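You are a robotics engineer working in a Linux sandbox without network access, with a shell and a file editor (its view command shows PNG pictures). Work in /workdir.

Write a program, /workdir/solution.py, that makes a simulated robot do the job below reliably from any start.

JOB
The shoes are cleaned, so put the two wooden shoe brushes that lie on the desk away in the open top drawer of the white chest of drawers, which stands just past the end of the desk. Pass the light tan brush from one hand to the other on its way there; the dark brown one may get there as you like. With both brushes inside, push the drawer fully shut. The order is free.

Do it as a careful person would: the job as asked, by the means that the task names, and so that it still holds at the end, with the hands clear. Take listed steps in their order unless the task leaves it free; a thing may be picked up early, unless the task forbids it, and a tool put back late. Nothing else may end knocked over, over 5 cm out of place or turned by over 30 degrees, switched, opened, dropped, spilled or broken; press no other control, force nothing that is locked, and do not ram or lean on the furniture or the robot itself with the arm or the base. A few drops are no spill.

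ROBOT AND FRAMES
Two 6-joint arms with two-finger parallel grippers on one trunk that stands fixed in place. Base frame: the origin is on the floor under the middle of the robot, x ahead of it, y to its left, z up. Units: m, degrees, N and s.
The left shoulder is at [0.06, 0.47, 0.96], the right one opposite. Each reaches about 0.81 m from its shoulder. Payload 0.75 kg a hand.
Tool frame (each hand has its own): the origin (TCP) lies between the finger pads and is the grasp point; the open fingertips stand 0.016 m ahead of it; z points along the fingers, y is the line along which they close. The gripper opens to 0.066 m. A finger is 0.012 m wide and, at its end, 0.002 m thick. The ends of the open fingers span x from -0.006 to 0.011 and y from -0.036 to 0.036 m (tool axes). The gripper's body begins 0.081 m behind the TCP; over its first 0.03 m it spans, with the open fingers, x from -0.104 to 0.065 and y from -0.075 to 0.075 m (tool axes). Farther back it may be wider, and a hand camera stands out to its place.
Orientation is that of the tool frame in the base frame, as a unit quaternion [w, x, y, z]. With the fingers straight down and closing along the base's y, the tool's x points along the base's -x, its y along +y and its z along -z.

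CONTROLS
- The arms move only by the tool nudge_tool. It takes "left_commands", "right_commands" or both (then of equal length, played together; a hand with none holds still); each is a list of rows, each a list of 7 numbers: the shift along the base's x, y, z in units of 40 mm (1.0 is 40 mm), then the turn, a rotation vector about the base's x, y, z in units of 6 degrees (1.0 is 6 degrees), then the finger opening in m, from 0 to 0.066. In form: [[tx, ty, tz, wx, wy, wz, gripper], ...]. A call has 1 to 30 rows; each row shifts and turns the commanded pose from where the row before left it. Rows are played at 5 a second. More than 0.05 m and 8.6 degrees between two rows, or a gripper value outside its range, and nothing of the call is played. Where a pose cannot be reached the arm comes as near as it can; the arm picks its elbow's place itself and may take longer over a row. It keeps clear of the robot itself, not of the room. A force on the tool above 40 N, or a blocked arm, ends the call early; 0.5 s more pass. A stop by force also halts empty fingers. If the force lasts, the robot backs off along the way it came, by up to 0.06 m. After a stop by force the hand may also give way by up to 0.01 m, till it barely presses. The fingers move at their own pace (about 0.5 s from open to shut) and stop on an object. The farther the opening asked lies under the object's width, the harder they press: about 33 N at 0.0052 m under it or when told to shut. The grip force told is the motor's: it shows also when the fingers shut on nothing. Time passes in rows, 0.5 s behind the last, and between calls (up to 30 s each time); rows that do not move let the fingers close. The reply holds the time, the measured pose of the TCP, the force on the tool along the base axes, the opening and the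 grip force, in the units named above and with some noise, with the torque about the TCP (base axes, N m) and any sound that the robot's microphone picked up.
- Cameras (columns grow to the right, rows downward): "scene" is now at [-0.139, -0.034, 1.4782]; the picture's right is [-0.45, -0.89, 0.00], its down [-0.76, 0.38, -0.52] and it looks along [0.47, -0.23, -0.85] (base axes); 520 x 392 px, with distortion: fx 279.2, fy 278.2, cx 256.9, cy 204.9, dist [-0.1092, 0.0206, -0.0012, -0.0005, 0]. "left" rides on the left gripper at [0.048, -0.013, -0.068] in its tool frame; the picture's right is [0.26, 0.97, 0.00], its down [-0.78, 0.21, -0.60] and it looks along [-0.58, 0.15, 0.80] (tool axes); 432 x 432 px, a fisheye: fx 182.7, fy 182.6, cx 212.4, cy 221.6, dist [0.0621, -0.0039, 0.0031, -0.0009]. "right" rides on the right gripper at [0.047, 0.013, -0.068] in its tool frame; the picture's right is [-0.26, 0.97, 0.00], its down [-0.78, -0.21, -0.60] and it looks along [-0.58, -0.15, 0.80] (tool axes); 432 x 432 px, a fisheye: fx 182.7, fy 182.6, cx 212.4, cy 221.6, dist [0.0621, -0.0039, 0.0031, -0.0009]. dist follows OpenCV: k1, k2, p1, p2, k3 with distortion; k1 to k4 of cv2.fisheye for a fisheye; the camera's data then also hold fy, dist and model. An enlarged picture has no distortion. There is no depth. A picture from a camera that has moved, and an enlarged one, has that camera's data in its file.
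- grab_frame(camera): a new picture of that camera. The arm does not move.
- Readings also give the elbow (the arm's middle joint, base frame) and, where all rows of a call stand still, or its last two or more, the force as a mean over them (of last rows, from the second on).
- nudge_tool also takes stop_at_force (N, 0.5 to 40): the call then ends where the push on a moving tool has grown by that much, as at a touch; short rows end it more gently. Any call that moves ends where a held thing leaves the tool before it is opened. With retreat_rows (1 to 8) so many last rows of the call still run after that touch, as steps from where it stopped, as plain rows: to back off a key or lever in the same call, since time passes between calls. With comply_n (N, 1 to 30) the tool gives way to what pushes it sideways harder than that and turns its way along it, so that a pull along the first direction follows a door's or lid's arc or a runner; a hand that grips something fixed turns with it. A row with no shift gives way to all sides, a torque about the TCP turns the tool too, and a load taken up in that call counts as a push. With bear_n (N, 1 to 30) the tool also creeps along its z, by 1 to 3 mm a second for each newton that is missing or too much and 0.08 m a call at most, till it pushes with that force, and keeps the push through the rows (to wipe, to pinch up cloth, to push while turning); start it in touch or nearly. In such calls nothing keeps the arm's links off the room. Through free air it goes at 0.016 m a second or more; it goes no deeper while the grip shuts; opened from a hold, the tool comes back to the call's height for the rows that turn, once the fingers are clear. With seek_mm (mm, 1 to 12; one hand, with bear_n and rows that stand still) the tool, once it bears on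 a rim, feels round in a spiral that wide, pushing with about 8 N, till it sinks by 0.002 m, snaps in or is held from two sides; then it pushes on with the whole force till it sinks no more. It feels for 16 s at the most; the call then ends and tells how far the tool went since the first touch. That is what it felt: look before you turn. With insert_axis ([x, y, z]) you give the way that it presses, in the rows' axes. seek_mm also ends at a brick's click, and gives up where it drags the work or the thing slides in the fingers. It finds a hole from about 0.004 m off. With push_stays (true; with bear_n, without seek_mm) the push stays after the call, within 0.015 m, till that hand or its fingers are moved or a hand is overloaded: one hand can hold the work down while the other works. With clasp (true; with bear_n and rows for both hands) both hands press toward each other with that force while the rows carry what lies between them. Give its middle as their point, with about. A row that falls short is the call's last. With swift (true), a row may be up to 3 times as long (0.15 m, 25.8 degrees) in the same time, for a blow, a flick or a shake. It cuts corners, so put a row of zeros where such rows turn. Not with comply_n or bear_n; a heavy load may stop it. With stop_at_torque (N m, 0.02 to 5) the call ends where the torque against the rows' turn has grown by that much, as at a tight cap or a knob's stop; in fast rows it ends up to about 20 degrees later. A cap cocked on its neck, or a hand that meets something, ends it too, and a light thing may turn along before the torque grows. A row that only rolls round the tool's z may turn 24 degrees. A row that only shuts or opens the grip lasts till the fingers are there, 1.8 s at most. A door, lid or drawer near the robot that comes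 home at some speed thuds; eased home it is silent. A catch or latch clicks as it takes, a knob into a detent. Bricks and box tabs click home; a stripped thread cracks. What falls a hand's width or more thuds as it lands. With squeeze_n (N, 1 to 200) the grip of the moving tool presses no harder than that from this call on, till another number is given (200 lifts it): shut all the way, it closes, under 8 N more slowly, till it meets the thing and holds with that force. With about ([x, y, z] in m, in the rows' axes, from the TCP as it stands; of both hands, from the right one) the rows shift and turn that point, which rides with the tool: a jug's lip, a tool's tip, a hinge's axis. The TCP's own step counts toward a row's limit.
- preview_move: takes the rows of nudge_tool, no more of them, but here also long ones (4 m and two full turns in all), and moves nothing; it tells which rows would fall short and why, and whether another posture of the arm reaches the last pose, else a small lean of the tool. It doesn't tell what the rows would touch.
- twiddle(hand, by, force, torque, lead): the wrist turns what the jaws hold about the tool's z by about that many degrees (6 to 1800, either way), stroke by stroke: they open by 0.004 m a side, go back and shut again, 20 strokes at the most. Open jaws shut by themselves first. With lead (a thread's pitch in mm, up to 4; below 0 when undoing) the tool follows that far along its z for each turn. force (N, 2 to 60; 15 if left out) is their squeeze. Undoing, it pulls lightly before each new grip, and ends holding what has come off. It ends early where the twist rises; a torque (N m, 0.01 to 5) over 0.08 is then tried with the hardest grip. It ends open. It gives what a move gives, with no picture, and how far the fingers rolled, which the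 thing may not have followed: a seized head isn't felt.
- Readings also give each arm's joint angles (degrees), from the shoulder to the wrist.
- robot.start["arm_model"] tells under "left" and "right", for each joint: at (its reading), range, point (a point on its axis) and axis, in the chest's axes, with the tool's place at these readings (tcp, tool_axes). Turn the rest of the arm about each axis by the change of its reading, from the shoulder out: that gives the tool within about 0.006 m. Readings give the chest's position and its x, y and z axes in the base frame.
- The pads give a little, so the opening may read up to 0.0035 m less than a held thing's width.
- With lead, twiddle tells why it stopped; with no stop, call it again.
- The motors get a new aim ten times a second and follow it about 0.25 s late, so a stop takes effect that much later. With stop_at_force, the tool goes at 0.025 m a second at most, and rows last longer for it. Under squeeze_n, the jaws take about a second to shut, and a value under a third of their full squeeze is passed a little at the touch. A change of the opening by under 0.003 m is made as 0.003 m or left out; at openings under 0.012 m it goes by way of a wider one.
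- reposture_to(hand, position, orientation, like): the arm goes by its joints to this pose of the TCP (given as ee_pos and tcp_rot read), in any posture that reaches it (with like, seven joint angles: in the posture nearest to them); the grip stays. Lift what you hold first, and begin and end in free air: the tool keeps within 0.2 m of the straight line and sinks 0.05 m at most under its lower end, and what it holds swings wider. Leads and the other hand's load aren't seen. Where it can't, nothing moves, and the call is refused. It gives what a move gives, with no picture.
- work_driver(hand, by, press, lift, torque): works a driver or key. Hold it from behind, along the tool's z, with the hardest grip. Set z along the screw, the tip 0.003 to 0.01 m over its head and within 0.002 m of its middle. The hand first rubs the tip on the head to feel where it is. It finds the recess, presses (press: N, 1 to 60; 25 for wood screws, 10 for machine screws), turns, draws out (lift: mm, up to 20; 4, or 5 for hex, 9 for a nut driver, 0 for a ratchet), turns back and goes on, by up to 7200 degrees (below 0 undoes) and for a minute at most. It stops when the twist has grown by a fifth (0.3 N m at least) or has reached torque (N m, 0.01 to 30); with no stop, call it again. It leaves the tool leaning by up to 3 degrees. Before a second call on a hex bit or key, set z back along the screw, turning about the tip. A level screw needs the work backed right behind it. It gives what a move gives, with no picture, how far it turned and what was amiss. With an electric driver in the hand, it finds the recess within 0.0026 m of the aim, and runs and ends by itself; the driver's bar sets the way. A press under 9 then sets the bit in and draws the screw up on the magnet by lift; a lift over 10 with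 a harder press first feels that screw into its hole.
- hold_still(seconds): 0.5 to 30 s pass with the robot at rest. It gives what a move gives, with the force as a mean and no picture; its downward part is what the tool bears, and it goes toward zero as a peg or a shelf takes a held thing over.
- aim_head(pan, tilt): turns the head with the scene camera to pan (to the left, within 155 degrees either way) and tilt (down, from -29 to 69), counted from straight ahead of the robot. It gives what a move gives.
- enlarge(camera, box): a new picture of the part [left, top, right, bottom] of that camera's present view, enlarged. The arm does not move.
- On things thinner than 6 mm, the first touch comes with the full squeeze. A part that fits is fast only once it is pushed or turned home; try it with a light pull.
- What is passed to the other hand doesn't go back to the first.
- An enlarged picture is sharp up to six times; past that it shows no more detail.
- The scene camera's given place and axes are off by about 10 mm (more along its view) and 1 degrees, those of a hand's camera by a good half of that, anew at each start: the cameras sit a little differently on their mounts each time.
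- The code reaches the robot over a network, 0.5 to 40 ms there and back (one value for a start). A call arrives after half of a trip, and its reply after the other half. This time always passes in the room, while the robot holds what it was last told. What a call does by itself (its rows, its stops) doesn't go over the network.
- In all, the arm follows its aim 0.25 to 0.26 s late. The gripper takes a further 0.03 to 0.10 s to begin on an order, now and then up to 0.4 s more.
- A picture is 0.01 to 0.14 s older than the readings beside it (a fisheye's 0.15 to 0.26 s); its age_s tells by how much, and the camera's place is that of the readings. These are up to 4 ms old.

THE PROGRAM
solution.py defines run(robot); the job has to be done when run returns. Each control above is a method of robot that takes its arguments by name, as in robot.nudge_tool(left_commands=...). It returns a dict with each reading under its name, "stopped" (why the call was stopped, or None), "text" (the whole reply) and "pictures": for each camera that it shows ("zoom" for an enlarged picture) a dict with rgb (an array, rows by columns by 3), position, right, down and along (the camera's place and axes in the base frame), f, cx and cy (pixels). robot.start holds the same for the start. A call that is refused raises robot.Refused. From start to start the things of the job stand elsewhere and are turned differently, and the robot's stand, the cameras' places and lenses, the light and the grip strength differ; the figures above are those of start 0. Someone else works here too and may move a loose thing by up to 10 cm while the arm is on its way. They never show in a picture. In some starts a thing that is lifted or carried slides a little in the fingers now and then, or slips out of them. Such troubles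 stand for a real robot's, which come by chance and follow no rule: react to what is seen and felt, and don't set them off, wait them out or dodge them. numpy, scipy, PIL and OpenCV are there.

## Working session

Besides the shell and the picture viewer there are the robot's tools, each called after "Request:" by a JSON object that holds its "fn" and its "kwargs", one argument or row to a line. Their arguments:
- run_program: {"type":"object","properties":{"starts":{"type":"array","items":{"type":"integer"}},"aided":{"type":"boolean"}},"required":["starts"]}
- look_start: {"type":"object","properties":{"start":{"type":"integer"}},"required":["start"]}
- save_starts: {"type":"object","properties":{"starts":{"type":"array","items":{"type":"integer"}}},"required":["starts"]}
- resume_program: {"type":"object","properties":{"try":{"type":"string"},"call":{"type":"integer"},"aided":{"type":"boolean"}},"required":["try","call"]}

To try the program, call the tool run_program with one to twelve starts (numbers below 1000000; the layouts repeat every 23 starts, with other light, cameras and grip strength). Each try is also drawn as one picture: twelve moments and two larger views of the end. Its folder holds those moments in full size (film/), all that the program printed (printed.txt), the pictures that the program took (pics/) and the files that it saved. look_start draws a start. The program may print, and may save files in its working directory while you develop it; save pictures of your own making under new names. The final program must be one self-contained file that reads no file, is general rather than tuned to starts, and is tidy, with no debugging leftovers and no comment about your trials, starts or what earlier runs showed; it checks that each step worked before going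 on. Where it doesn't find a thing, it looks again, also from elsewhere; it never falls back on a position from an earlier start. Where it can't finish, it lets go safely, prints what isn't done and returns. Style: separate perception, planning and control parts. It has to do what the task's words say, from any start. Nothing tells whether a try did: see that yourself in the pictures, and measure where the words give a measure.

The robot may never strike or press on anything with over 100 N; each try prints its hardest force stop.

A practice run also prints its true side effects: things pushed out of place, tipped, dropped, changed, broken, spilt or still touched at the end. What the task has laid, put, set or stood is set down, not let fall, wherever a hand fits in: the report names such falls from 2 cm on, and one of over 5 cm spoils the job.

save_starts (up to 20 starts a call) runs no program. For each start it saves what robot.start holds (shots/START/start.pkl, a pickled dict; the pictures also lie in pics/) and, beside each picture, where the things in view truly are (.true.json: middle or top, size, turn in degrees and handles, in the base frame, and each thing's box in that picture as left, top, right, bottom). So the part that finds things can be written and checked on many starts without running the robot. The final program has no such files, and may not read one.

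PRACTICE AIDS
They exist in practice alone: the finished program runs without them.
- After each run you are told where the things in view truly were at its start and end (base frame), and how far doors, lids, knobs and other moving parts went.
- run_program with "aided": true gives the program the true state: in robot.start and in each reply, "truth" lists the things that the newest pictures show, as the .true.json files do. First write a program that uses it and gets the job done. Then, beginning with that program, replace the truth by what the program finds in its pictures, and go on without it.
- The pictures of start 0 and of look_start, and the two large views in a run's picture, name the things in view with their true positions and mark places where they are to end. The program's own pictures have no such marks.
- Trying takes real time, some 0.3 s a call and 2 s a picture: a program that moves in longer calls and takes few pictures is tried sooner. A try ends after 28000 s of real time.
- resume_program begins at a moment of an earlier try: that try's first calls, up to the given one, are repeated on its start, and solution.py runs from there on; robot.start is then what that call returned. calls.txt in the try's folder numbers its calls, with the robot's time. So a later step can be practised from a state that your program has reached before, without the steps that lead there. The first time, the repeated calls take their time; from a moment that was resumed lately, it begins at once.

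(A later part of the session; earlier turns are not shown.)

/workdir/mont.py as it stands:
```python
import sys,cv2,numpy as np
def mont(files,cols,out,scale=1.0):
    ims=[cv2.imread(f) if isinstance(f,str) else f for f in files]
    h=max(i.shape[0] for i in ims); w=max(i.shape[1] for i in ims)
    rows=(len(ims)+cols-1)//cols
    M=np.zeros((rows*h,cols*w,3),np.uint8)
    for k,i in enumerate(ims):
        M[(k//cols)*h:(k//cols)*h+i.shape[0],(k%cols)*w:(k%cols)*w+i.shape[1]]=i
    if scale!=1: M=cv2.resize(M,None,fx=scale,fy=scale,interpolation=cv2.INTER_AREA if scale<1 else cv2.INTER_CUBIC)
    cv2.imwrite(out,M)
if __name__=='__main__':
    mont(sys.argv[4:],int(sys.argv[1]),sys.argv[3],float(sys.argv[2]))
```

View /workdir/v/a.png

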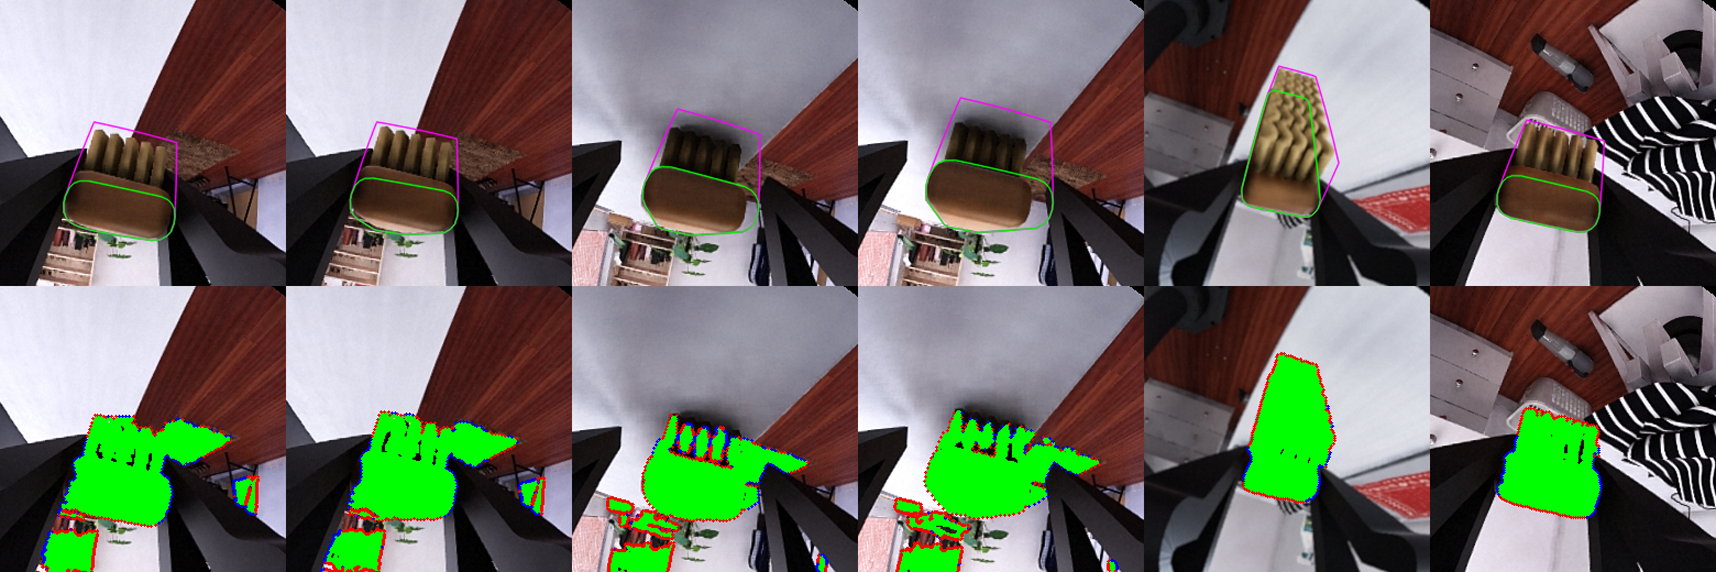

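```bash
cd /workdir && python3 show.py 013_start1 1 23 | grep chest; python3 show.py 013_start1 64 84 5 0.7 | cut -c1-190; cp v/a.png v/b.png; python3 show.py 013_start1 122 154 5 0.7| cut -c1-190;  cp v/a.png v/c.png;  python3 show.py 013_start20 40 50 5 0.7 | cut -c1-190; python3 mont.py 1 1 v/e.png v/b.png v/c.png v/a.png
```

```text
7 scene_views<locate_chest<_run_code chest [137 -869 9] o0.203 q0.97
10 look<measure_drawer<make_room chest [70 -802 8] o0.201 q0.99
22 look<measure_drawer<make_room chest [67 -803 9] o0.231 q0.97
64 steer<straddle<pick r n1 d[-1 -1 -3] p[698 -344 764] o66.0 g0 F[-27 -5 6] q[53 -3 43 7]
66 look<straddle<pick find_near dark r0 [728 -340 759] h7 pitch-3 s0.93 T[723 -339 768] -175
67 fingers<pick r n2 d[0 0 0] p[698 -344 763] o36.7 g31 F[-3 0 5] q[53 -3 42 7]
68 rise<pick r n7 d[-5 0 163] p[693 -345 890] o38.2 g31 F[0 0 -9] q[43 -3 63 6]
70 look<check_hold<pick find_held dark r0 [-25 0 23] h-180 pitch47 s0.59
71 travel<stow r n19 d[-382 -380 10] p[316 -723 930] o38.2 g30 F[11 -10 -3] q[111 8 64 -54]
73 look<check_hold<stow find_held dark r0 [-23 0 24] h180 pitch48 s0.57 chest [72 -798 5] o0.231 q0.94
74 steer<lay_down<stow r n1 d[4 0 0] p[316 -723 930] o38.2 g31 F[7 -9 -2] q[111 8 63 -54]
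75 lay_down<stow r n7 d[-1 2 -111] p[318 -723 833] o38.2 g31 F[2 -2 6] q[119 11 45 -59]
76 feel_towards<lay_down<stow r n10 d[0 0 -49] p[318 -722 784] o38.2 g31 F[1 -1 6] q[120 13 36 -62]
77 steer<lay_down<stow r n1 d[2 0 -8] p[317 -723 776] o38.2 g30 F[1 -3 5] q[120 13 35 -62]
78 lay_down<stow r n12 d[-30 0 -64] p[292 -723 714] o37.7 g8 F[3 0 12] q[124 20 23 -73]
79 fingers<release<lay_down r n2 d[0 0 0] p[290 -722 711] o65.8 g0 F[0 0 6] q[124 19 23 -72]
80 rise<lay_down<stow r n10 d[-1 1 242] p[286 -719 939] o65.8 g0 F[0 -1 -9] q[114 9 66 -58]
81 travel<spot_in_drawer<stow r n4 d[31 0 -1] p[316 -720 949] o65.8 g0 F[-11 10 -3] q[104 1 74 -47]
83 look<spot_in_drawer<stow find_lying dark r0 [301 -718 706] h2 pitch0 s0.99 T[309 -737 709] -179
84 travel<park<search_desk r n13 d[39 252 101] p[362 -472 1045] o65.8 g0 F[12 -1 0] q[104 0 87 -1]
122 fingers<pass_to_right r n2 d[0 0 0] p[423 -130 914] o33.0 g31 F[9 8 8] q[62 9 89 94]
123 fingers<release<pass_to_right l n2 d[0 0 0] p[383 -68 907] o65.8 g0 F[5 -8 -3] q[78 6 26 -7]
124 pass_to_right l n6 d[-44 68 12] p[342 0 920] o65.8 g0 F[2 -1 -8] q[88 -1 41 4]
125 travel<stow r n30 d[-95 -554 34] p[328 -681 941] o33.0 g31 F[14 -9 0] q[106 -2 76 -21]
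126 travel<stow r n12 d[-188 -45 -8] p[142 -726 935] o33.0 g31 F[6 -13 0] q[123 -7 71 -67]
128 look<check_hold<stow find_held ligh r0 [30 0 11] h-180 pitch-7 s0.94 chest [84 -783 -1] o0.231 q1.00
129 steer<lay_down<stow r n1 d[1 6 0] p[141 -720 935] o33.0 g31 F[5 -13 -2] q[125 -7 70 -66]
130 lay_down<stow r n7 d[ 0 1 -120] p[141 -720 825] o33.0 g32 F[2 -2 7] q[134 -8 46 -63]
131 feel_towards<lay_down<stow r n18 d[0 0 -86] p[140 -716 736] o33.0 g31 F[-3 5 7] q[136 -13 28 -57]
132 steer<lay_down<stow r n1 d[2 -3 -7] p[141 -717 729] o33.0 g31 F[-3 7 8] q[136 -15 27 -54]
133 lay_down<stow r n3 d[1 -2 -11] p[143 -721 718] o33.0 g31 F[-2 3 7] q[135 -16 25 -53]
134 fingers<release<lay_down r n2 d[0 0 0] p[143 -722 718] o65.8 g0 F[-2 4 6] q[135 -17 25 -53]
135 rise<lay_down<stow r n10 d[-2 2 235] p[140 -718 941] o65.8 g0 F[2 -1 -9] q[124 -7 72 -67]
136 travel<spot_in_drawer<stow r n4 d[-31 2 1] p[111 -720 947] o65.8 g0 F[4 -14 1] q[125 -1 71 -79]
138 look<spot_in_drawer<stow find_lying ligh r0 [110 -704 712] h2 pitch-1 s0.98 T[106 -732 708] 0
139 travel<shut_drawer r n30 d[172 54 -20] p[278 -665 931] o65.8 g0 F[-12 4 0] q[122 -26 72 37]
140 travel<shut_drawer r n21 d[114 133 0] p[392 -536 930] o65.8 g0 F[-12 -4 0] q[118 -44 72 120]
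142 look<shut_drawer<_run_code find_chest:None
143 fingers<shut_drawer r n2 d[0 0 0] p[392 -536 930] o0.0 g24 F[-10 -4 0] q[118 -44 72 120]
144 shut_drawer<_run_code r n5 d[ 0 0 -140] p[394 -535 796] o0.0 g24 F[3 0 5] q[122 -52 56 140]
145 steer<shut_drawer r n2 d[3 -24 -4] p[398 -557 789] o0.0 g24 F[0 2 6] q[122 -56 54 140]
146 steer<shut_drawer r n15 d[ 4 -223 2] p[398 -774 786] o0.0 g24 F[-13 10 5] q[113 -72 38 120]
147 feel_towards<shut_drawer r n30 d[0 -74 2] p[402 -835 788] o0.0 g24 F[3 -1 0] q[105 -70 36 111] STOP stopped in row 27 (right hand): the force on the t
148 feel_towards<shut_drawer r n15 d[3 -35 3] p[402 -835 788] o0.0 g24 F[4 -2 0] q[105 -70 36 111] STOP stopped in row 4 (right hand): the force on the to
149 shut_drawer<_run_code r n7 d[0 90 143] p[399 -747 922] o0.0 g24 F[-1 -2 -8] q[111 -53 52 97]
150 fingers<shut_drawer r n2 d[0 0 0] p[400 -746 924] o66.0 g0 F[6 -2 -7] q[111 -52 52 97]
151 fingers<release<recover r n2 d[0 0 0] p[400 -747 924] o66.0 g0 F[6 -3 -6] q[111 -52 52 97]
152 fingers<release<recover l n2 d[0 0 0] p[342 -2 934] o65.8 g0 F[1 -1 0] q[87 -1 41 4]
153 travel<park<let_go r n26 d[-42 275 119] p[363 -475 1048] o66.0 g0 F[1 0 -9] q[103 0 88 0]
154 travel<park<let_go l n19 d[18 524 113] p[365 519 1050] o65.8 g0 F[14 1 3] q[102 1 88 -10]
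41 look<straddle<pick find_near dark r0 [664 -324 760] h69 pitch-4 s0.88 T[668 -330 768] 67
42 fingers<pick r n2 d[0 0 0] p[655 -353 764] o36.7 g26 F[-7 -2 5] q[54 27 58 -78]
43 rise<pick r n7 d[-6 -2 166] p[649 -350 900] o36.7 g26 F[-1 0 -8] q[42 24 79 -67]
45 look<check_hold<pick find_held dark r0 [-25 -1 17] h-179 pitch33 s0.58
46 travel<stow r n21 d[-407 -383 10] p[248 -734 937] o36.5 g26 F[8 -12 0] q[120 7 59 -64]
48 look<check_hold<stow find_held dark r0 [-16 0 24] h-179 pitch47 s0.79 chest [41 -929 20] o0.228 q0.72
49 steer<lay_down<stow r n2 d[21 6 0] p[267 -728 936] o36.5 g26 F[8 -12 0] q[122 5 55 -58]
50 lay_down<stow r n6 d[-1 2 -108] p[266 -726 838] o36.5 g26 F[3 -1 6] q[131 9 34 -64]
```

View /workdir/v/e.png

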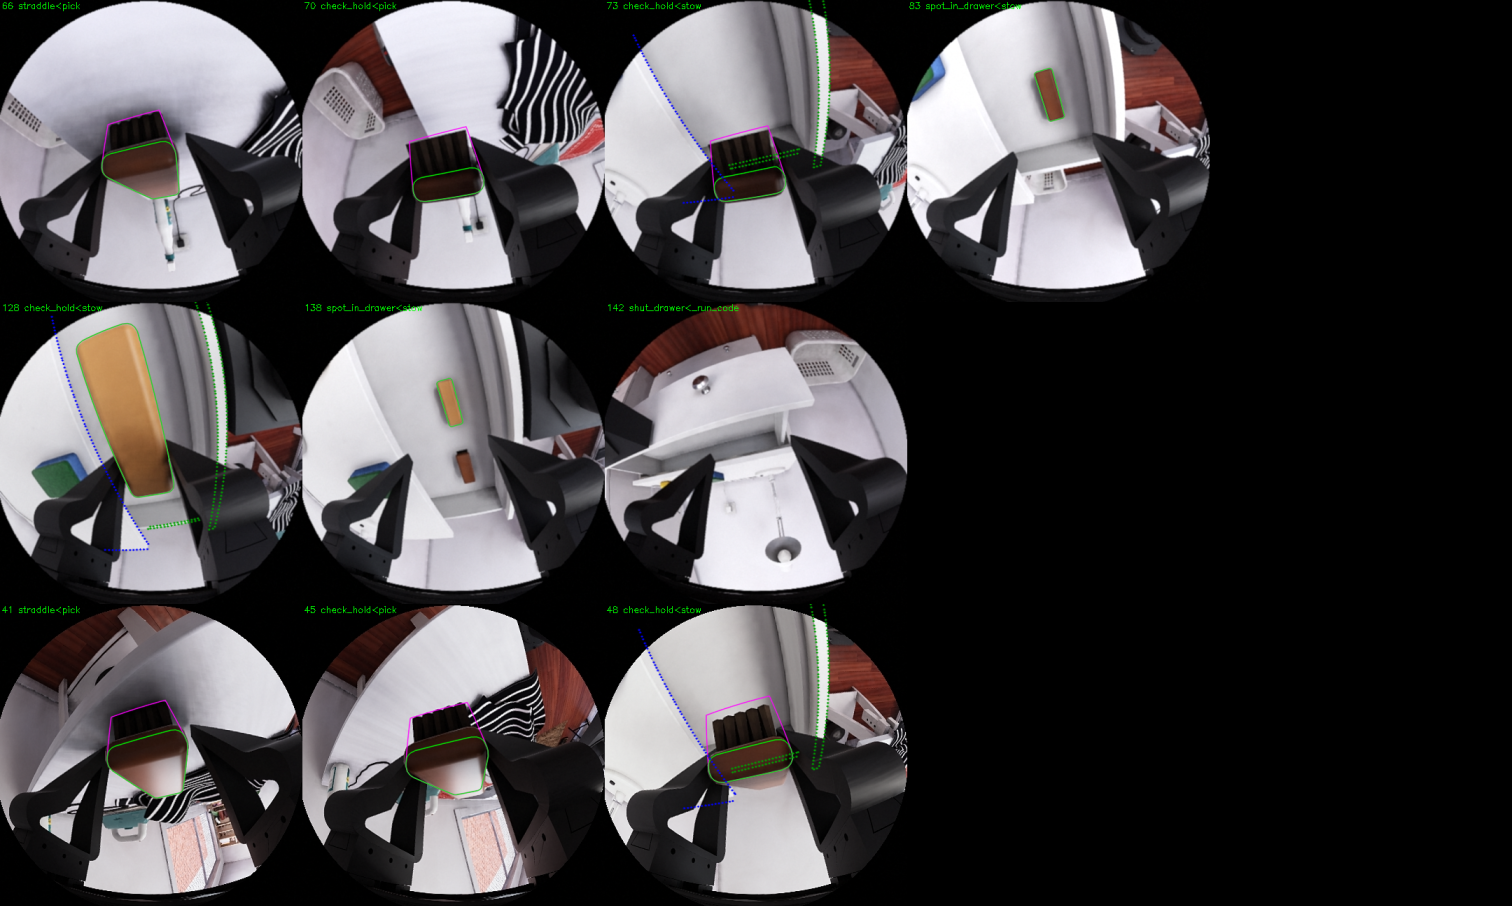

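```bash
cd /workdir && cat build.sh && wc -l src/*.py && cat src/p0_head.py src/p1_see.py
```

```text
#!/bin/bash
cd /workdir
if [ "$1" = final ]; then cat src/p0_head.py src/p1_see.py src/p2_plan.py src/p3_act.py > solution.py
else cat src/p0_head.py src/p1_see.py src/p2_plan.py src/p3_act.py $2 src/p9_dev.py > solution.py; fi
python3 -c "import solution"
   74 src/p0_head.py
  504 src/p1_see.py
  257 src/p2_plan.py
  544 src/p3_act.py
   30 src/p9_dev.py
 1409 total
"""Put two shoe brushes away in the open top drawer and push the drawer shut.

The file has four parts: geometry, perception, planning and control. Lengths
are in metres, angles in degrees, and all is in the base frame unless it says
otherwise.
"""
import itertools
from collections import namedtuple

import cv2
import numpy as np
from scipy.ndimage import map_coordinates
from scipy.optimize import least_squares
from scipy.spatial.transform import Rotation

# =============================================================================
# Geometry
# =============================================================================
X, Y, UP = np.eye(3)
FLAT = np.array([1.0, 1.0, 0.0])


def unit(v):
    v = np.asarray(v, float)
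    return v / np.linalg.norm(v, axis=-1, keepdims=True)


def turn(vector):
    """Rotation matrix of a rotation vector in degrees."""
    return cv2.Rodrigues(np.radians(np.asarray(vector, float)))[0]


def turn_vector(matrix):
    return np.degrees(Rotation.from_matrix(matrix).as_rotvec())


def along(heading):
    return np.array([np.cos(np.radians(heading)), np.sin(np.radians(heading)), 0.0])


def heading_of(v):
    return np.degrees(np.arctan2(v[1], v[0]))


def wrap(angle, period=360.0):
    return (angle + period / 2) % period - period / 2


class Pose(namedtuple("Pose", "p R")):
    """A place p and an orientation R."""

    def __matmul__(self, other):
        return Pose(self.p + self.R @ other.p, self.R @ other.R)

    def inverse(self):
        return Pose(-self.R.T @ self.p, self.R.T)

    def apply(self, points):
        return np.asarray(points) @ self.R.T + self.p

    def shifted(self, shift):
        return Pose(self.p + shift, self.R)

    def at_height(self, z):
        return self.shifted(UP * (z - self.p[2]))


def hand(heading, lean=0.0, roll=0.0):
    """Tool orientation with the fingers down and the camera looking along heading.

    lean swings the fingertips forward along heading, roll swings them to the left.
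    """
    return turn(UP * heading) @ turn(X * roll) @ turn(Y * (180 - lean))


# =============================================================================
# Perception
# =============================================================================
DESK_Z = 0.75

# block is the wood's thickness, pale tells that the bristles have the wood's colour, and roll
# tells how the brush lies (0: on its bristles).
Brush = namedtuple("Brush", "name length width height block hue hue_range roll pale", defaults=[False])
DARK = Brush("dark brown brush", 0.120, 0.040, 0.036, 0.014, 0.30, (0.19, 0.40), 0, False)
TAN = Brush("light tan brush", 0.110, 0.034, 0.033, 0.014, 0.53, (0.40, 0.85), 0, True)
FLOOR_HUE = 0.13


class View:
    """One picture with its camera model."""

    def __init__(self, picture):
        self.rgb = picture["rgb"]
        axes = np.column_stack([picture["right"], picture["down"], picture["along"]])
        self.pose = Pose(np.array(picture["position"], float), Rotation.from_matrix(axes).as_matrix())
        self.f = np.array([picture["f"], picture.get("fy", picture["f"])], float)
        self.centre = np.array([picture["cx"], picture["cy"]], float)
        self.fisheye = picture.get("model") == "fisheye"
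        self.dist = np.array(picture.get("dist", np.zeros(5)), float)
        self.colours = self._white_balanced()
        self.grey = self.colours.mean(axis=2)
        self.robot_parts = self._robot_parts()

    def _white_balanced(self):
        image = self.rgb.astype(np.float32)
        pixels = image[::3, ::3].reshape(-1, 3)
        high, low = pixels.max(axis=1), pixels.min(axis=1)
        white = pixels[(low > 100) & (high < 250) & (high - low < 0.25 * high)]
        if len(white) > 50:
            image /= np.median(white / white.mean(axis=1, keepdims=True), axis=0)
        return image

    def _robot_parts(self):
        """A mask of the stout black shapes that reach in from the picture's border."""
        red, _, blue = cv2.split(cv2.GaussianBlur(self.colours, (0, 0), 1))
        black = ((red < 95) & (red - blue < 22)).astype(np.uint8)
        _, labels = cv2.connectedComponents(cv2.morphologyEx(black, cv2.MORPH_OPEN, np.ones((7, 7), np.uint8)))
        border = np.concatenate([labels[0], labels[-1], labels[:, 0], labels[:, -1]])
        stout = np.isin(labels, border[border > 0]).astype(np.uint8)
        return (black & cv2.dilate(stout, np.ones((21, 21), np.uint8))).astype(np.float32)

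    def _bent(self, angle):
        return angle * np.polyval([*self.dist[3::-1], 1.0], angle**2)

    def pixels_of(self, local):
        """Pixels of points given in the camera's own frame."""
        xy, depth = local[..., :2], local[..., 2:]
        if self.fisheye:
            radius = np.linalg.norm(xy, axis=-1, keepdims=True) + 1e-12
            return xy / radius * self._bent(np.arctan2(radius, depth)) * self.f + self.centre
        xy = xy / np.maximum(depth, 1e-6)
        r2 = np.minimum((xy**2).sum(axis=-1, keepdims=True), 2.5)
        return xy * (1 + self.dist[0] * r2 + self.dist[1] * r2**2) * self.f + self.centre

    def project(self, points):
        return self.pixels_of((np.asarray(points) - self.pose.p) @ self.pose.R)

    def rays(self, pixels):
        seen = (np.asarray(pixels, float) - self.centre) / self.f
        bent = np.linalg.norm(seen, axis=-1, keepdims=True) + 1e-12
        true = bent.copy()
        for _ in range(10):
            if self.fisheye:
                true *= bent / self._bent(true)
            else:
                true = bent / (1 + self.dist[0] * true**2 + self.dist[1] * true**4)
        angle = true if self.fisheye else np.arctan(true)
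        return np.concatenate([seen / bent * np.sin(angle), np.cos(angle)], axis=-1) @ self.pose.R.T

    def on_level(self, pixels, z):
        """Where the pixels' rays meet the height z (far off for rays that don't)."""
        rays = self.rays(pixels)
        return self.pose.p + rays * (z - self.pose.p[2]) / np.minimum(rays[..., 2:], -0.02)

    def shows(self, pixels, margin=2):
        size = np.array(self.grey.shape[::-1])
        inside = ((pixels >= margin) & (pixels < size - 1 - margin)).all(axis=-1)
        if self.fisheye:
            inside &= np.linalg.norm(pixels - self.centre, axis=-1) < 208 - margin
        return inside

    def is_hidden(self, pixels):
        return sample(self.robot_parts, pixels) > 0.3


def sample(image, pixels):
    return map_coordinates(image, [pixels[..., 1], pixels[..., 0]], order=1, mode="nearest")


def mean_of(values):
    return values.sum() / max(len(values), 1)


def dots_along(segments, spacing):
    """Points on line segments, with each point's direction and segment number."""
    points, directions, numbers = [], [], []
    for number, (a, b) in enumerate(segments):
        a, b = np.array(a, float), np.array(b, float)
        count = max(3, int(np.linalg.norm(b - a) / spacing))
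        points += [a + (b - a) * (k + 0.5) / count for k in range(count)]
        directions += [unit(b - a)] * count
        numbers += [number] * count
    return np.array(points), np.array(directions), np.array(numbers)


def edge_normals(project, points, directions):
    """Pixels of edge points, and unit normals that point to the edges' left in the picture."""
    pixels = project(points)
    tangent = unit(project(points + directions * 1e-4) - pixels + 1e-12)
    return pixels, np.stack([tangent[..., 1], -tangent[..., 0]], axis=-1)


def strongest_steps(image, pixels, normals, reach):
    """Along each normal, the pixel where the image rises most steeply, and by how much."""
    offsets = np.arange(-reach, reach + 0.01, 0.25)
    probes = pixels[:, None] + normals[:, None] * offsets[:, None]
    rise = sample(image, probes + normals[:, None]) - sample(image, probes - normals[:, None])
    return pixels + normals * offsets[rise.argmax(axis=1), None], rise.max(axis=1)


# ---- the hand cameras' true places ------------------------------------------

def finger_outline():
    """Edges of the open fingers in the tool frame, each with the finger on its right."""
    edges = np.array([[(0.0124, 0.0430, -0.0045), (0.0083, 0.0358, 0.0140)],
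                      [(0.0072, 0.0330, 0.0160), (-0.0011, 0.0330, 0.0160)],
                      [(-0.0031, 0.0333, 0.0120), (-0.0176, 0.0369, -0.0310)]])
    return dots_along([*(edges * [1, -1, 1]), *edges[:, ::-1]], 0.0025)[:2]


def mount_error(view, mount, brightest):
    """How far a hand camera sits from its given mount (tool frame), judged by the fingers.

    brightest is the pixelwise maximum of pictures taken with open fingers.
    """
    points, directions = finger_outline()

    def project(p):
        return view.pixels_of((p - mount.p) @ mount.R)

    _, normals = edge_normals(project, points, directions)
    bright = cv2.GaussianBlur(np.clip((brightest - 70) / 60, 0, 1), (0, 0), 1.5)
    shifts = np.array(list(itertools.product(np.arange(-0.0175, 0.018, 0.0025), repeat=3)))
    pixels = project(points - shifts[:, None])
    contrast = sample(bright, pixels + 3 * normals) - sample(bright, pixels - 3 * normals)
    shift = shifts[contrast.mean(axis=1).argmax()]
    for reach in (5, 3):
        pixels, normals = edge_normals(project, points - shift, directions)
        found, rise = strongest_steps(brightest, pixels, normals, reach)
        clear = rise > 20
        shift = least_squares(
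            lambda s: np.append(((project(points - s) - found) * normals).sum(axis=1) * clear, s / 0.005),
            shift, loss="soft_l1", f_scale=0.7, x_scale=0.001).x
    return shift


# ---- brushes ----------------------------------------------------------------
# A brush's frame lies in its middle, with x along it and z up from what it lay on.

class Sighting(namedtuple("Sighting", "brush pose score")):
    """A brush with its pose and how well that explains the picture (1 at best)."""

    @property
    def heading(self):
        return heading_of(self.pose.R[:, 0])

    def facing(self, direction):
        """The same brush, described with its x axis towards direction."""
        if self.pose.R[:, 0] @ direction >= 0:
            return self
        return Sighting(self.brush._replace(roll=-self.brush.roll),
                        Pose(self.pose.p, self.pose.R @ turn(UP * 180)), self.score)

    def swung(self, angle):
        """A brush given in the tool frame, after it has swung nose down between the fingers."""
        return self._replace(pose=Pose(np.zeros(3), turn(Y * angle)) @ self.pose)


def brush_boxes(brush):
    """Middle and half size of the wooden block and of the bristles of an upright brush."""
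    block = np.array([brush.length, brush.width, brush.block]) / 2
    bristles = np.array([brush.length - 0.008, brush.width - 0.006, brush.height - brush.block]) / 2
    return (UP * bristles[2], block), (-UP * block[2], bristles)


def brush_shape(brush):
    """Points round the rounded wooden block, and round the whole brush."""
    radius = 0.006
    (back, block), (belly, bristles) = brush_boxes(brush)
    signs = np.array(list(itertools.product((-1, 1), repeat=3)))
    ball = unit([d for d in itertools.product((0, 0.5, 1), repeat=3) if max(d) == 1]) * radius
    wood = back + (signs[:, None] * (block - radius + ball)).reshape(-1, 3)
    whole = np.vstack([wood, belly + signs * bristles])
    return wood @ turn(X * -brush.roll), whole @ turn(X * -brush.roll)


def outside_by(rays, points):
    """The angle by which each ray passes outside the outline of points (negative: inside)."""
    points = unit(points)
    middle = unit(points.mean(axis=0))
    right = unit(np.cross(middle, np.eye(3)[np.abs(middle).argmin()]))
    flat = points @ np.column_stack([right, np.cross(middle, right)])
    flat = (1000 * flat / np.maximum(points @ middle, 0.02)[:, None]).astype(np.float32)
    corners = points[cv2.convexHull(flat, returnPoints=False)[:, 0]]
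    normals = unit(np.cross(corners, np.roll(corners, 1, axis=0)) + 1e-15)
    return (rays @ normals.T).max(axis=1)


class Patch:
    """A patch of wood colour in a view, with the rays through its rim."""

    def __init__(self, view, mask):
        self.view, self.mask = view, mask
        self.pixels = np.argwhere(mask)[:, ::-1].astype(float)
        contours = [c[:, 0] for c in cv2.findContours(mask, cv2.RETR_EXTERNAL, cv2.CHAIN_APPROX_NONE)[0]]
        tangent = np.vstack([np.roll(c, -3, axis=0) - np.roll(c, 3, axis=0) for c in contours])
        every = max(1, len(tangent) // 150)
        outward = unit(np.column_stack([-tangent[:, 1], tangent[:, 0]])[::every] + 1e-9)
        rim = np.vstack(contours)[::every] + 1.2 * outward
        self.rim = view.rays(rim)
        within, beyond = rim - 3 * outward, rim + 4 * outward
        step = sum(np.abs(sample(plane, beyond) - sample(plane, within)) for plane in cv2.split(view.colours))
        self.rim_is_edge = view.shows(beyond) & ~view.is_hidden(beyond) & (step > 36)

    def agreement(self, brush, pose):
        """How well the picture shows wood and bristles where the brush has them, and no wood round it."""
        view, upright = self.view, Pose(pose.p, pose.R @ turn(X * brush.roll))
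        whole = pose.apply(brush_shape(brush)[1])
        outline = np.clip(view.project(whole), 0, view.grey.shape[::-1])
        columns, rows = np.linspace(outline.min(axis=0) - 6, outline.max(axis=0) + 6, 36).T
        pixels = np.array(list(itertools.product(columns, rows)))
        eye, rays = upright.inverse().apply(view.pose.p), view.rays(pixels)
        depths = []
        for middle, half in brush_boxes(brush):
            walls = middle + np.outer((-1, 1), half - 0.002)
            near, far = np.sort((walls - eye)[:, None] / (rays @ upright.R + 1e-9), axis=0)
            enter, leave = near.max(axis=1), far.min(axis=1)
            depths.append(np.where((enter < leave) & (leave > 0), enter, np.inf))
        lit = np.percentile(view.colours[..., 0][self.mask > 0], 70)
        dim = sample(view.colours[..., 0], pixels) < 0.62 * lit
        wood = sample(self.mask.astype(np.float32), pixels) > 0.5
        as_block = np.where(dim, np.where(wood, 0.85, 0.5), wood)
        as_bristles = np.where(dim, 0.9, np.where(wood, 0.75 if brush.pale else 0.2, 0.1))
        covered = np.isfinite(np.minimum(*depths)) & view.shows(pixels)
        beside = np.abs(outside_by(rays, whole - view.pose.p) * view.f[0] - 4) < 2.5
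        return mean_of(np.where(depths[0] <= depths[1], as_block, as_bristles)[covered]) * mean_of(~wood[beside])


def with_glare(view, part):
    """The mask part together with the bright pixels within its outline, where varnish glares."""
    contour = np.vstack(cv2.findContours(part.astype(np.uint8), cv2.RETR_EXTERNAL, cv2.CHAIN_APPROX_NONE)[0])
    hull = cv2.fillConvexPoly(np.zeros(part.shape, np.uint8), cv2.convexHull(contour), 1)
    rows, columns = np.nonzero(hull & ~part & (view.grey > np.median(view.grey[part])))
    rays = view.rays(np.column_stack([columns, rows]))
    glare = np.zeros_like(hull)
    glare[rows, columns] = outside_by(rays, view.rays(contour[:, 0])) < 0
    return part | cv2.morphologyEx(glare, cv2.MORPH_OPEN, np.ones((3, 3), np.uint8))


def wood_patches(view, brush, slack=0.0):
    """Patches of the brush's colour, the largest first; slack widens the range of hues."""
    def tint(blur):
        red, green, blue = cv2.split(cv2.GaussianBlur(view.colours, (0, 0), blur))
        return red - blue, (green - blue) / np.maximum(red - blue, 1), (red - blue) / np.maximum(red, 1)

    chroma, hue, saturation = tint(0.9)
    wood = chroma * np.clip((hue - FLOOR_HUE) / (brush.hue - FLOOR_HUE), 0, 1)
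    nearby = cv2.dilate(cv2.blur(wood, (3, 3)), np.ones((7, 7), np.uint8))
    mask = (wood > np.maximum(0.45 * nearby, 12)) & (saturation > 0.16) & (hue < 0.95)
    mask &= tint(1.5)[1] > FLOOR_HUE + 0.38 * (brush.hue - FLOOR_HUE)
    mask = cv2.morphologyEx(mask.astype(np.uint8), cv2.MORPH_OPEN, np.ones((3, 3), np.uint8))
    _, labels, stats, _ = cv2.connectedComponentsWithStats(mask, connectivity=4)
    low, high = brush.hue_range
    patches = []
    for label in 1 + np.argsort(-stats[1:, cv2.CC_STAT_AREA])[:20]:
        part = labels == label
        if (part.sum() >= 40 and low - slack < np.percentile(hue[part], 60) < high + slack
                and np.percentile(saturation[part], 75) > 0.3):
            patches.append(Patch(view, with_glare(view, part)))
    return patches


def fit_brush(patch, brush, guess, axes, shift_spread, turn_spread, pivot=None):
    """The pose near guess whose outline matches the patch.

    The spreads tell how far the pose may differ from guess, along axes and about them at pivot.
    """
    view = patch.view
    block, whole = brush_shape(brush)
    pivot = guess.p if pivot is None else pivot
    spread = np.concatenate([shift_spread, turn_spread])
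    scale = np.minimum(spread, [0.01] * 3 + [10] * 3)

    def pose_at(x):
        shift, swing = axes @ (x * scale)[:3], turn(axes @ (x * scale)[3:])
        return Pose(pivot + shift + swing @ (guess.p - pivot), swing @ guess.R)

    def misses(x):
        pose = pose_at(x).shifted(-view.pose.p)
        off_block, off_whole = (outside_by(patch.rim, pose.apply(part)) * view.f[0] for part in (block, whole))
        on_bristles = np.maximum(np.minimum(off_block, -off_whole) if brush.pale else 0.2 * off_block, 0)
        within = np.minimum(off_block, 0) * np.where(patch.rim_is_edge, 1.0, 0.12)
        return np.maximum(off_whole, 0) + 0.15 * on_bristles + within

    def residuals(x, tolerance, heeded):
        miss = misses(x)[heeded] / tolerance
        return np.append(np.sign(miss) * np.sqrt(np.log1p(miss**2) * 40 / len(heeded)), x * scale / spread)

    def settled(tolerances, farthest):
        x = np.zeros(6)
        for tolerance in tolerances:
            heeded = misses(x) < farthest
            x = least_squares(residuals, x, args=(tolerance, heeded), max_nfev=25, ftol=1e-3, xtol=1e-3).x
        miss = np.where(patch.rim_is_edge, np.abs(misses(x)), misses(x))
        matched = mean_of(np.where(miss < 3, 1, np.where(miss < 12, 0, 0.6)))
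        strain = np.sum((x * scale / spread)**2)
        return Sighting(brush, pose_at(x), matched * patch.agreement(brush, pose_at(x)) - strain / 300)

    # The second fit leaves out far rim, which may belong to brown things in the background.
    bold = settled((8.0, 1.5), np.inf)
    return bold if bold.score > 0.85 else best_of([bold, settled((1.5, 1.5), 6)], -np.inf)


def find_lying(view, brush, level, plausible, tumbled):
    """The brush lying at the height level, at a plausible place, or None.

    A brush that has tumbled may also lie on its side or back.
    """
    sightings = []
    for patch in wood_patches(view, brush):
        spots = view.on_level(patch.pixels[::3], level + 0.75 * brush.height)
        _, sizes, axes = np.linalg.svd(spots - spots.mean(axis=0), full_matrices=False)
        middle = np.percentile(spots @ axes.T, (2, 98), axis=0).mean(axis=0) @ axes
        in_size = 0.35 < sizes[0] * np.sqrt(12 / len(spots)) / brush.length < 2.2
        from_above = unit(view.pose.p - middle)[2] > 0.25
        if not (in_size and from_above and plausible(middle)):
            continue
        guess = Pose(middle, turn(UP * heading_of(axes[0]))).at_height(level + brush.height / 2)
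        for roll in (0, 90, -90, 180) if tumbled else (0,):
            seen = fit_brush(patch, brush._replace(roll=roll), guess, np.eye(3), (1, 1, 0.01), (3, 3, 360))
            sightings.append(seen._replace(score=seen.score - (0.01 if roll else 0)))
    return best_of(sightings, 0.5)


def patch_near(view, brush, pose, angle):
    """The largest patch within an angle of the expected brush, with all others on it, or None."""
    whole = pose.apply(brush_shape(brush)[1]) - view.pose.p
    masks = []
    for patch in wood_patches(view, brush, slack=0.06):
        if np.median(outside_by(patch.rim, whole)) < (0 if masks else np.radians(angle)):
            masks.append(patch.mask)
    return Patch(view, np.max(masks, axis=0)) if masks else None


def find_near(view, expected, shift_spread, turn_spread):
    """The brush close to an expected sighting, or None."""
    patch = patch_near(view, expected.brush, expected.pose, 20)
    if patch is None:
        return None
    seen = fit_brush(patch, expected.brush, expected.pose, np.eye(3), [shift_spread] * 3, [turn_spread] * 3)
    return best_of([seen], 0.4)


def find_held(view, tool, held, shift_spread, turn_spread):
    """The brush between the fingers of a tool, or None; it may have slid or swung there."""
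    patch = patch_near(view, held.brush, tool @ held.pose, 35)
    if patch is None:
        return None
    sightings = []
    for swing in (0, 30, -30, 60, -60, 90, -90):
        guess = tool @ held.swung(swing).pose
        seen = fit_brush(patch, held.brush, guess, tool.R, shift_spread, (turn_spread, 15, turn_spread), tool.p)
        change = abs(turn_vector((tool.R @ held.pose.R).T @ seen.pose.R)[1])
        sightings.append(seen._replace(score=seen.score - min(change / 300, 0.1)))
        if sightings[0].score > 0.8:
            break
    return best_of(sightings, 0.55)


def best_of(sightings, least_score):
    return max((s for s in sightings if s.score > least_score), key=lambda s: s.score, default=None)


# ---- the chest of drawers ---------------------------------------------------
# Its frame lies on the floor under the middle of the shut drawer's face, and y
# is the way the drawer opens.
FRONT_HALF, FRONT_THICK, FRONT_LOW, FRONT_TOP = 0.389, 0.018, 0.666, 0.820
BOX_HALF, BOX_WALL, BOX_FLOOR, BOX_TOP = 0.3435, 0.013, 0.692, 0.795
TOP_HALF, TOP_EDGE, TOP_LOW, TOP_Z = 0.404, 0.010, 0.828, 0.846

Chest = namedtuple("Chest", "pose opening quality")


def chest_edges(eye, opening):
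    """Edges of the carcass and of the drawer (as if shut), each with its bright face on its left."""
    def top_face(x0, x1, y0, y1, z):
        corners = [(x0, y0, z), (x1, y0, z), (x1, y1, z), (x0, y1, z)]
        return list(zip(corners, corners[1:] + corners[:1]))

    carcass = top_face(-TOP_HALF, TOP_HALF, -0.15, TOP_EDGE, TOP_Z)[1:]
    if eye[1] > TOP_EDGE:
        carcass[1] = ((TOP_HALF, TOP_EDGE, TOP_LOW), (-TOP_HALF, TOP_EDGE, TOP_LOW))
    drawer = top_face(-FRONT_HALF, FRONT_HALF, -FRONT_THICK, 0, FRONT_TOP)
    if eye[1] > opening:
        corners = [(FRONT_HALF, 0, FRONT_TOP), (FRONT_HALF, 0, FRONT_LOW),
                   (-FRONT_HALF, 0, FRONT_LOW), (-FRONT_HALF, 0, FRONT_TOP)]
        drawer[2:3] = zip(corners, corners[1:])
    for x in (BOX_HALF, -BOX_HALF - BOX_WALL):
        drawer += top_face(x, x + BOX_WALL, 0.02 - opening, -0.045, BOX_TOP)[1::2]
    return carcass, drawer


def evenly_seen(view, pose, segments):
    """Points of the segments that lie a few pixels apart in the view, with their directions."""
    points, directions, _ = dots_along(segments, 0.002)
    pixels = view.project(pose.apply(points))
    walked = np.cumsum(np.minimum(np.linalg.norm(np.diff(pixels, axis=0, prepend=pixels[:1]), axis=1), 5))
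    keep = (np.diff(walked // 5, prepend=-1) > 0) & view.shows(pixels, -40)
    return points[keep], directions[keep]


def edge_scores(view, image, pose, edges, shifts):
    """How well the edges match the image when they are moved by each of the shifts."""
    points, directions = pose.apply(edges[0]), edges[1] @ pose.R.T
    _, normals = edge_normals(view.project, points, directions)
    pixels = view.project(points + shifts[..., None, :] @ pose.R.T)
    rise = sample(image, pixels + 2 * normals) - sample(image, pixels - 2 * normals)
    weights = np.where(np.abs(edges[1][:, 0]) > 0.5, 1.0, 2.0)
    return (np.tanh(rise / 0.06) * view.shows(pixels)) @ weights


def search_chest(view, guess, reach, step):
    """The best match of the chest's edges on a grid; reach is for x, y and the opening."""
    image = cv2.GaussianBlur(np.log(view.grey + 60), (0, 0), 1.5)
    carcass, drawer = chest_edges(guess.pose.inverse().apply(view.pose.p), guess.opening)
    pulled = guess.pose @ Pose(Y * guess.opening, np.eye(3))
    carcass, drawer = evenly_seen(view, guess.pose, carcass), evenly_seen(view, pulled, drawer)
    xs, ys = (np.arange(-round(r / step), round(r / step) + 1) * step for r in reach[:2])
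    shifts = xs[:, None, None] * X + ys[None, :, None] * Y
    pulls = ys[None, :] - ys[:, None]
    allowed = (np.abs(pulls) <= reach[2]) & (guess.opening + pulls > -step)
    pivot = view.pose.p if view.fisheye else pulled.p
    best = None
    for yaw in range(-8, 9, 2):
        swing = Pose(pivot - turn(UP * yaw) @ pivot, turn(UP * yaw))
        scores = (edge_scores(view, image, swing @ guess.pose, carcass, shifts)[:, :, None]
                  + edge_scores(view, image, swing @ pulled, drawer, shifts)[:, None, :])
        i, j, k = np.unravel_index(np.where(allowed, scores, -np.inf).argmax(), scores.shape)
        if best is None or scores[i, j, k] > best.quality:
            best = Chest(swing @ guess.pose @ Pose(shifts[i, j], np.eye(3)),
                         guess.opening + pulls[j, k], scores[i, j, k])
    return best


def fit_chest(view, guess, reach):
    """Refine a chest that is already within a few pixels; quality is the share of edges found."""
    image = cv2.GaussianBlur(np.log(view.grey + 60), (0, 0), 0.8)
    carcass, drawer = chest_edges(guess.pose.inverse().apply(view.pose.p), guess.opening)
    carcass = evenly_seen(view, guess.pose, carcass)
    drawer = evenly_seen(view, guess.pose @ Pose(Y * guess.opening, np.eye(3)), drawer)
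    points, directions = (np.vstack(pair) for pair in zip(carcass, drawer))
    slides = (np.arange(len(points)) >= len(carcass[0]))[:, None] * Y
    tilt = 3.0 if view.fisheye else 1.0
    spread = np.array([min(reach[0], 0.02), 0.02, 0.003, tilt, tilt, 4.0, min(reach[2], 0.01)])

    def chest_at(x):
        shift, swing, pull = np.split(x * spread, [3, 6])
        moved = Pose(view.pose.p + shift - turn(swing) @ view.pose.p, turn(swing))
        return Chest(moved @ guess.pose, guess.opening + pull[0], 0)

    def project(p, x):
        chest = chest_at(x)
        return view.project(chest.pose.apply(p + slides * chest.opening))

    x = np.zeros(7)
    for span in (6, 4, 2.5, 2.5):
        pixels, normals = edge_normals(lambda p: project(p, x), points, directions)
        found, rise = strongest_steps(image, pixels, normals, span)
        open_to_view = view.shows(pixels, 6) & ~view.is_hidden(pixels + 2 * normals)
        weight = open_to_view * np.clip((rise - 0.01) / 0.03, 0, 1) * ~view.is_hidden(found - 3 * normals)

        def misses(x):
            return ((project(points, x) - found) * normals).sum(axis=1)

        def residuals(x):
            miss = misses(x) / (0.4 * span)
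            return np.append(0.7 * weight * np.sign(miss) * np.sqrt(np.log1p(miss**2)), x)

        x = least_squares(residuals, x, max_nfev=10).x
    matched = open_to_view & (rise > 0.015) & (np.abs(misses(x)) < 1.5)
    return chest_at(x)._replace(quality=matched.sum() / max(open_to_view.sum(), 60))


def find_chest(view, guess, reach, least_quality):
    """The chest within reach (x, y, opening) of a guess, or None."""
    chest = fit_chest(view, search_chest(view, guess, reach, 0.004 if view.fisheye else 0.008), reach)
    return chest if chest.quality >= least_quality else None
```

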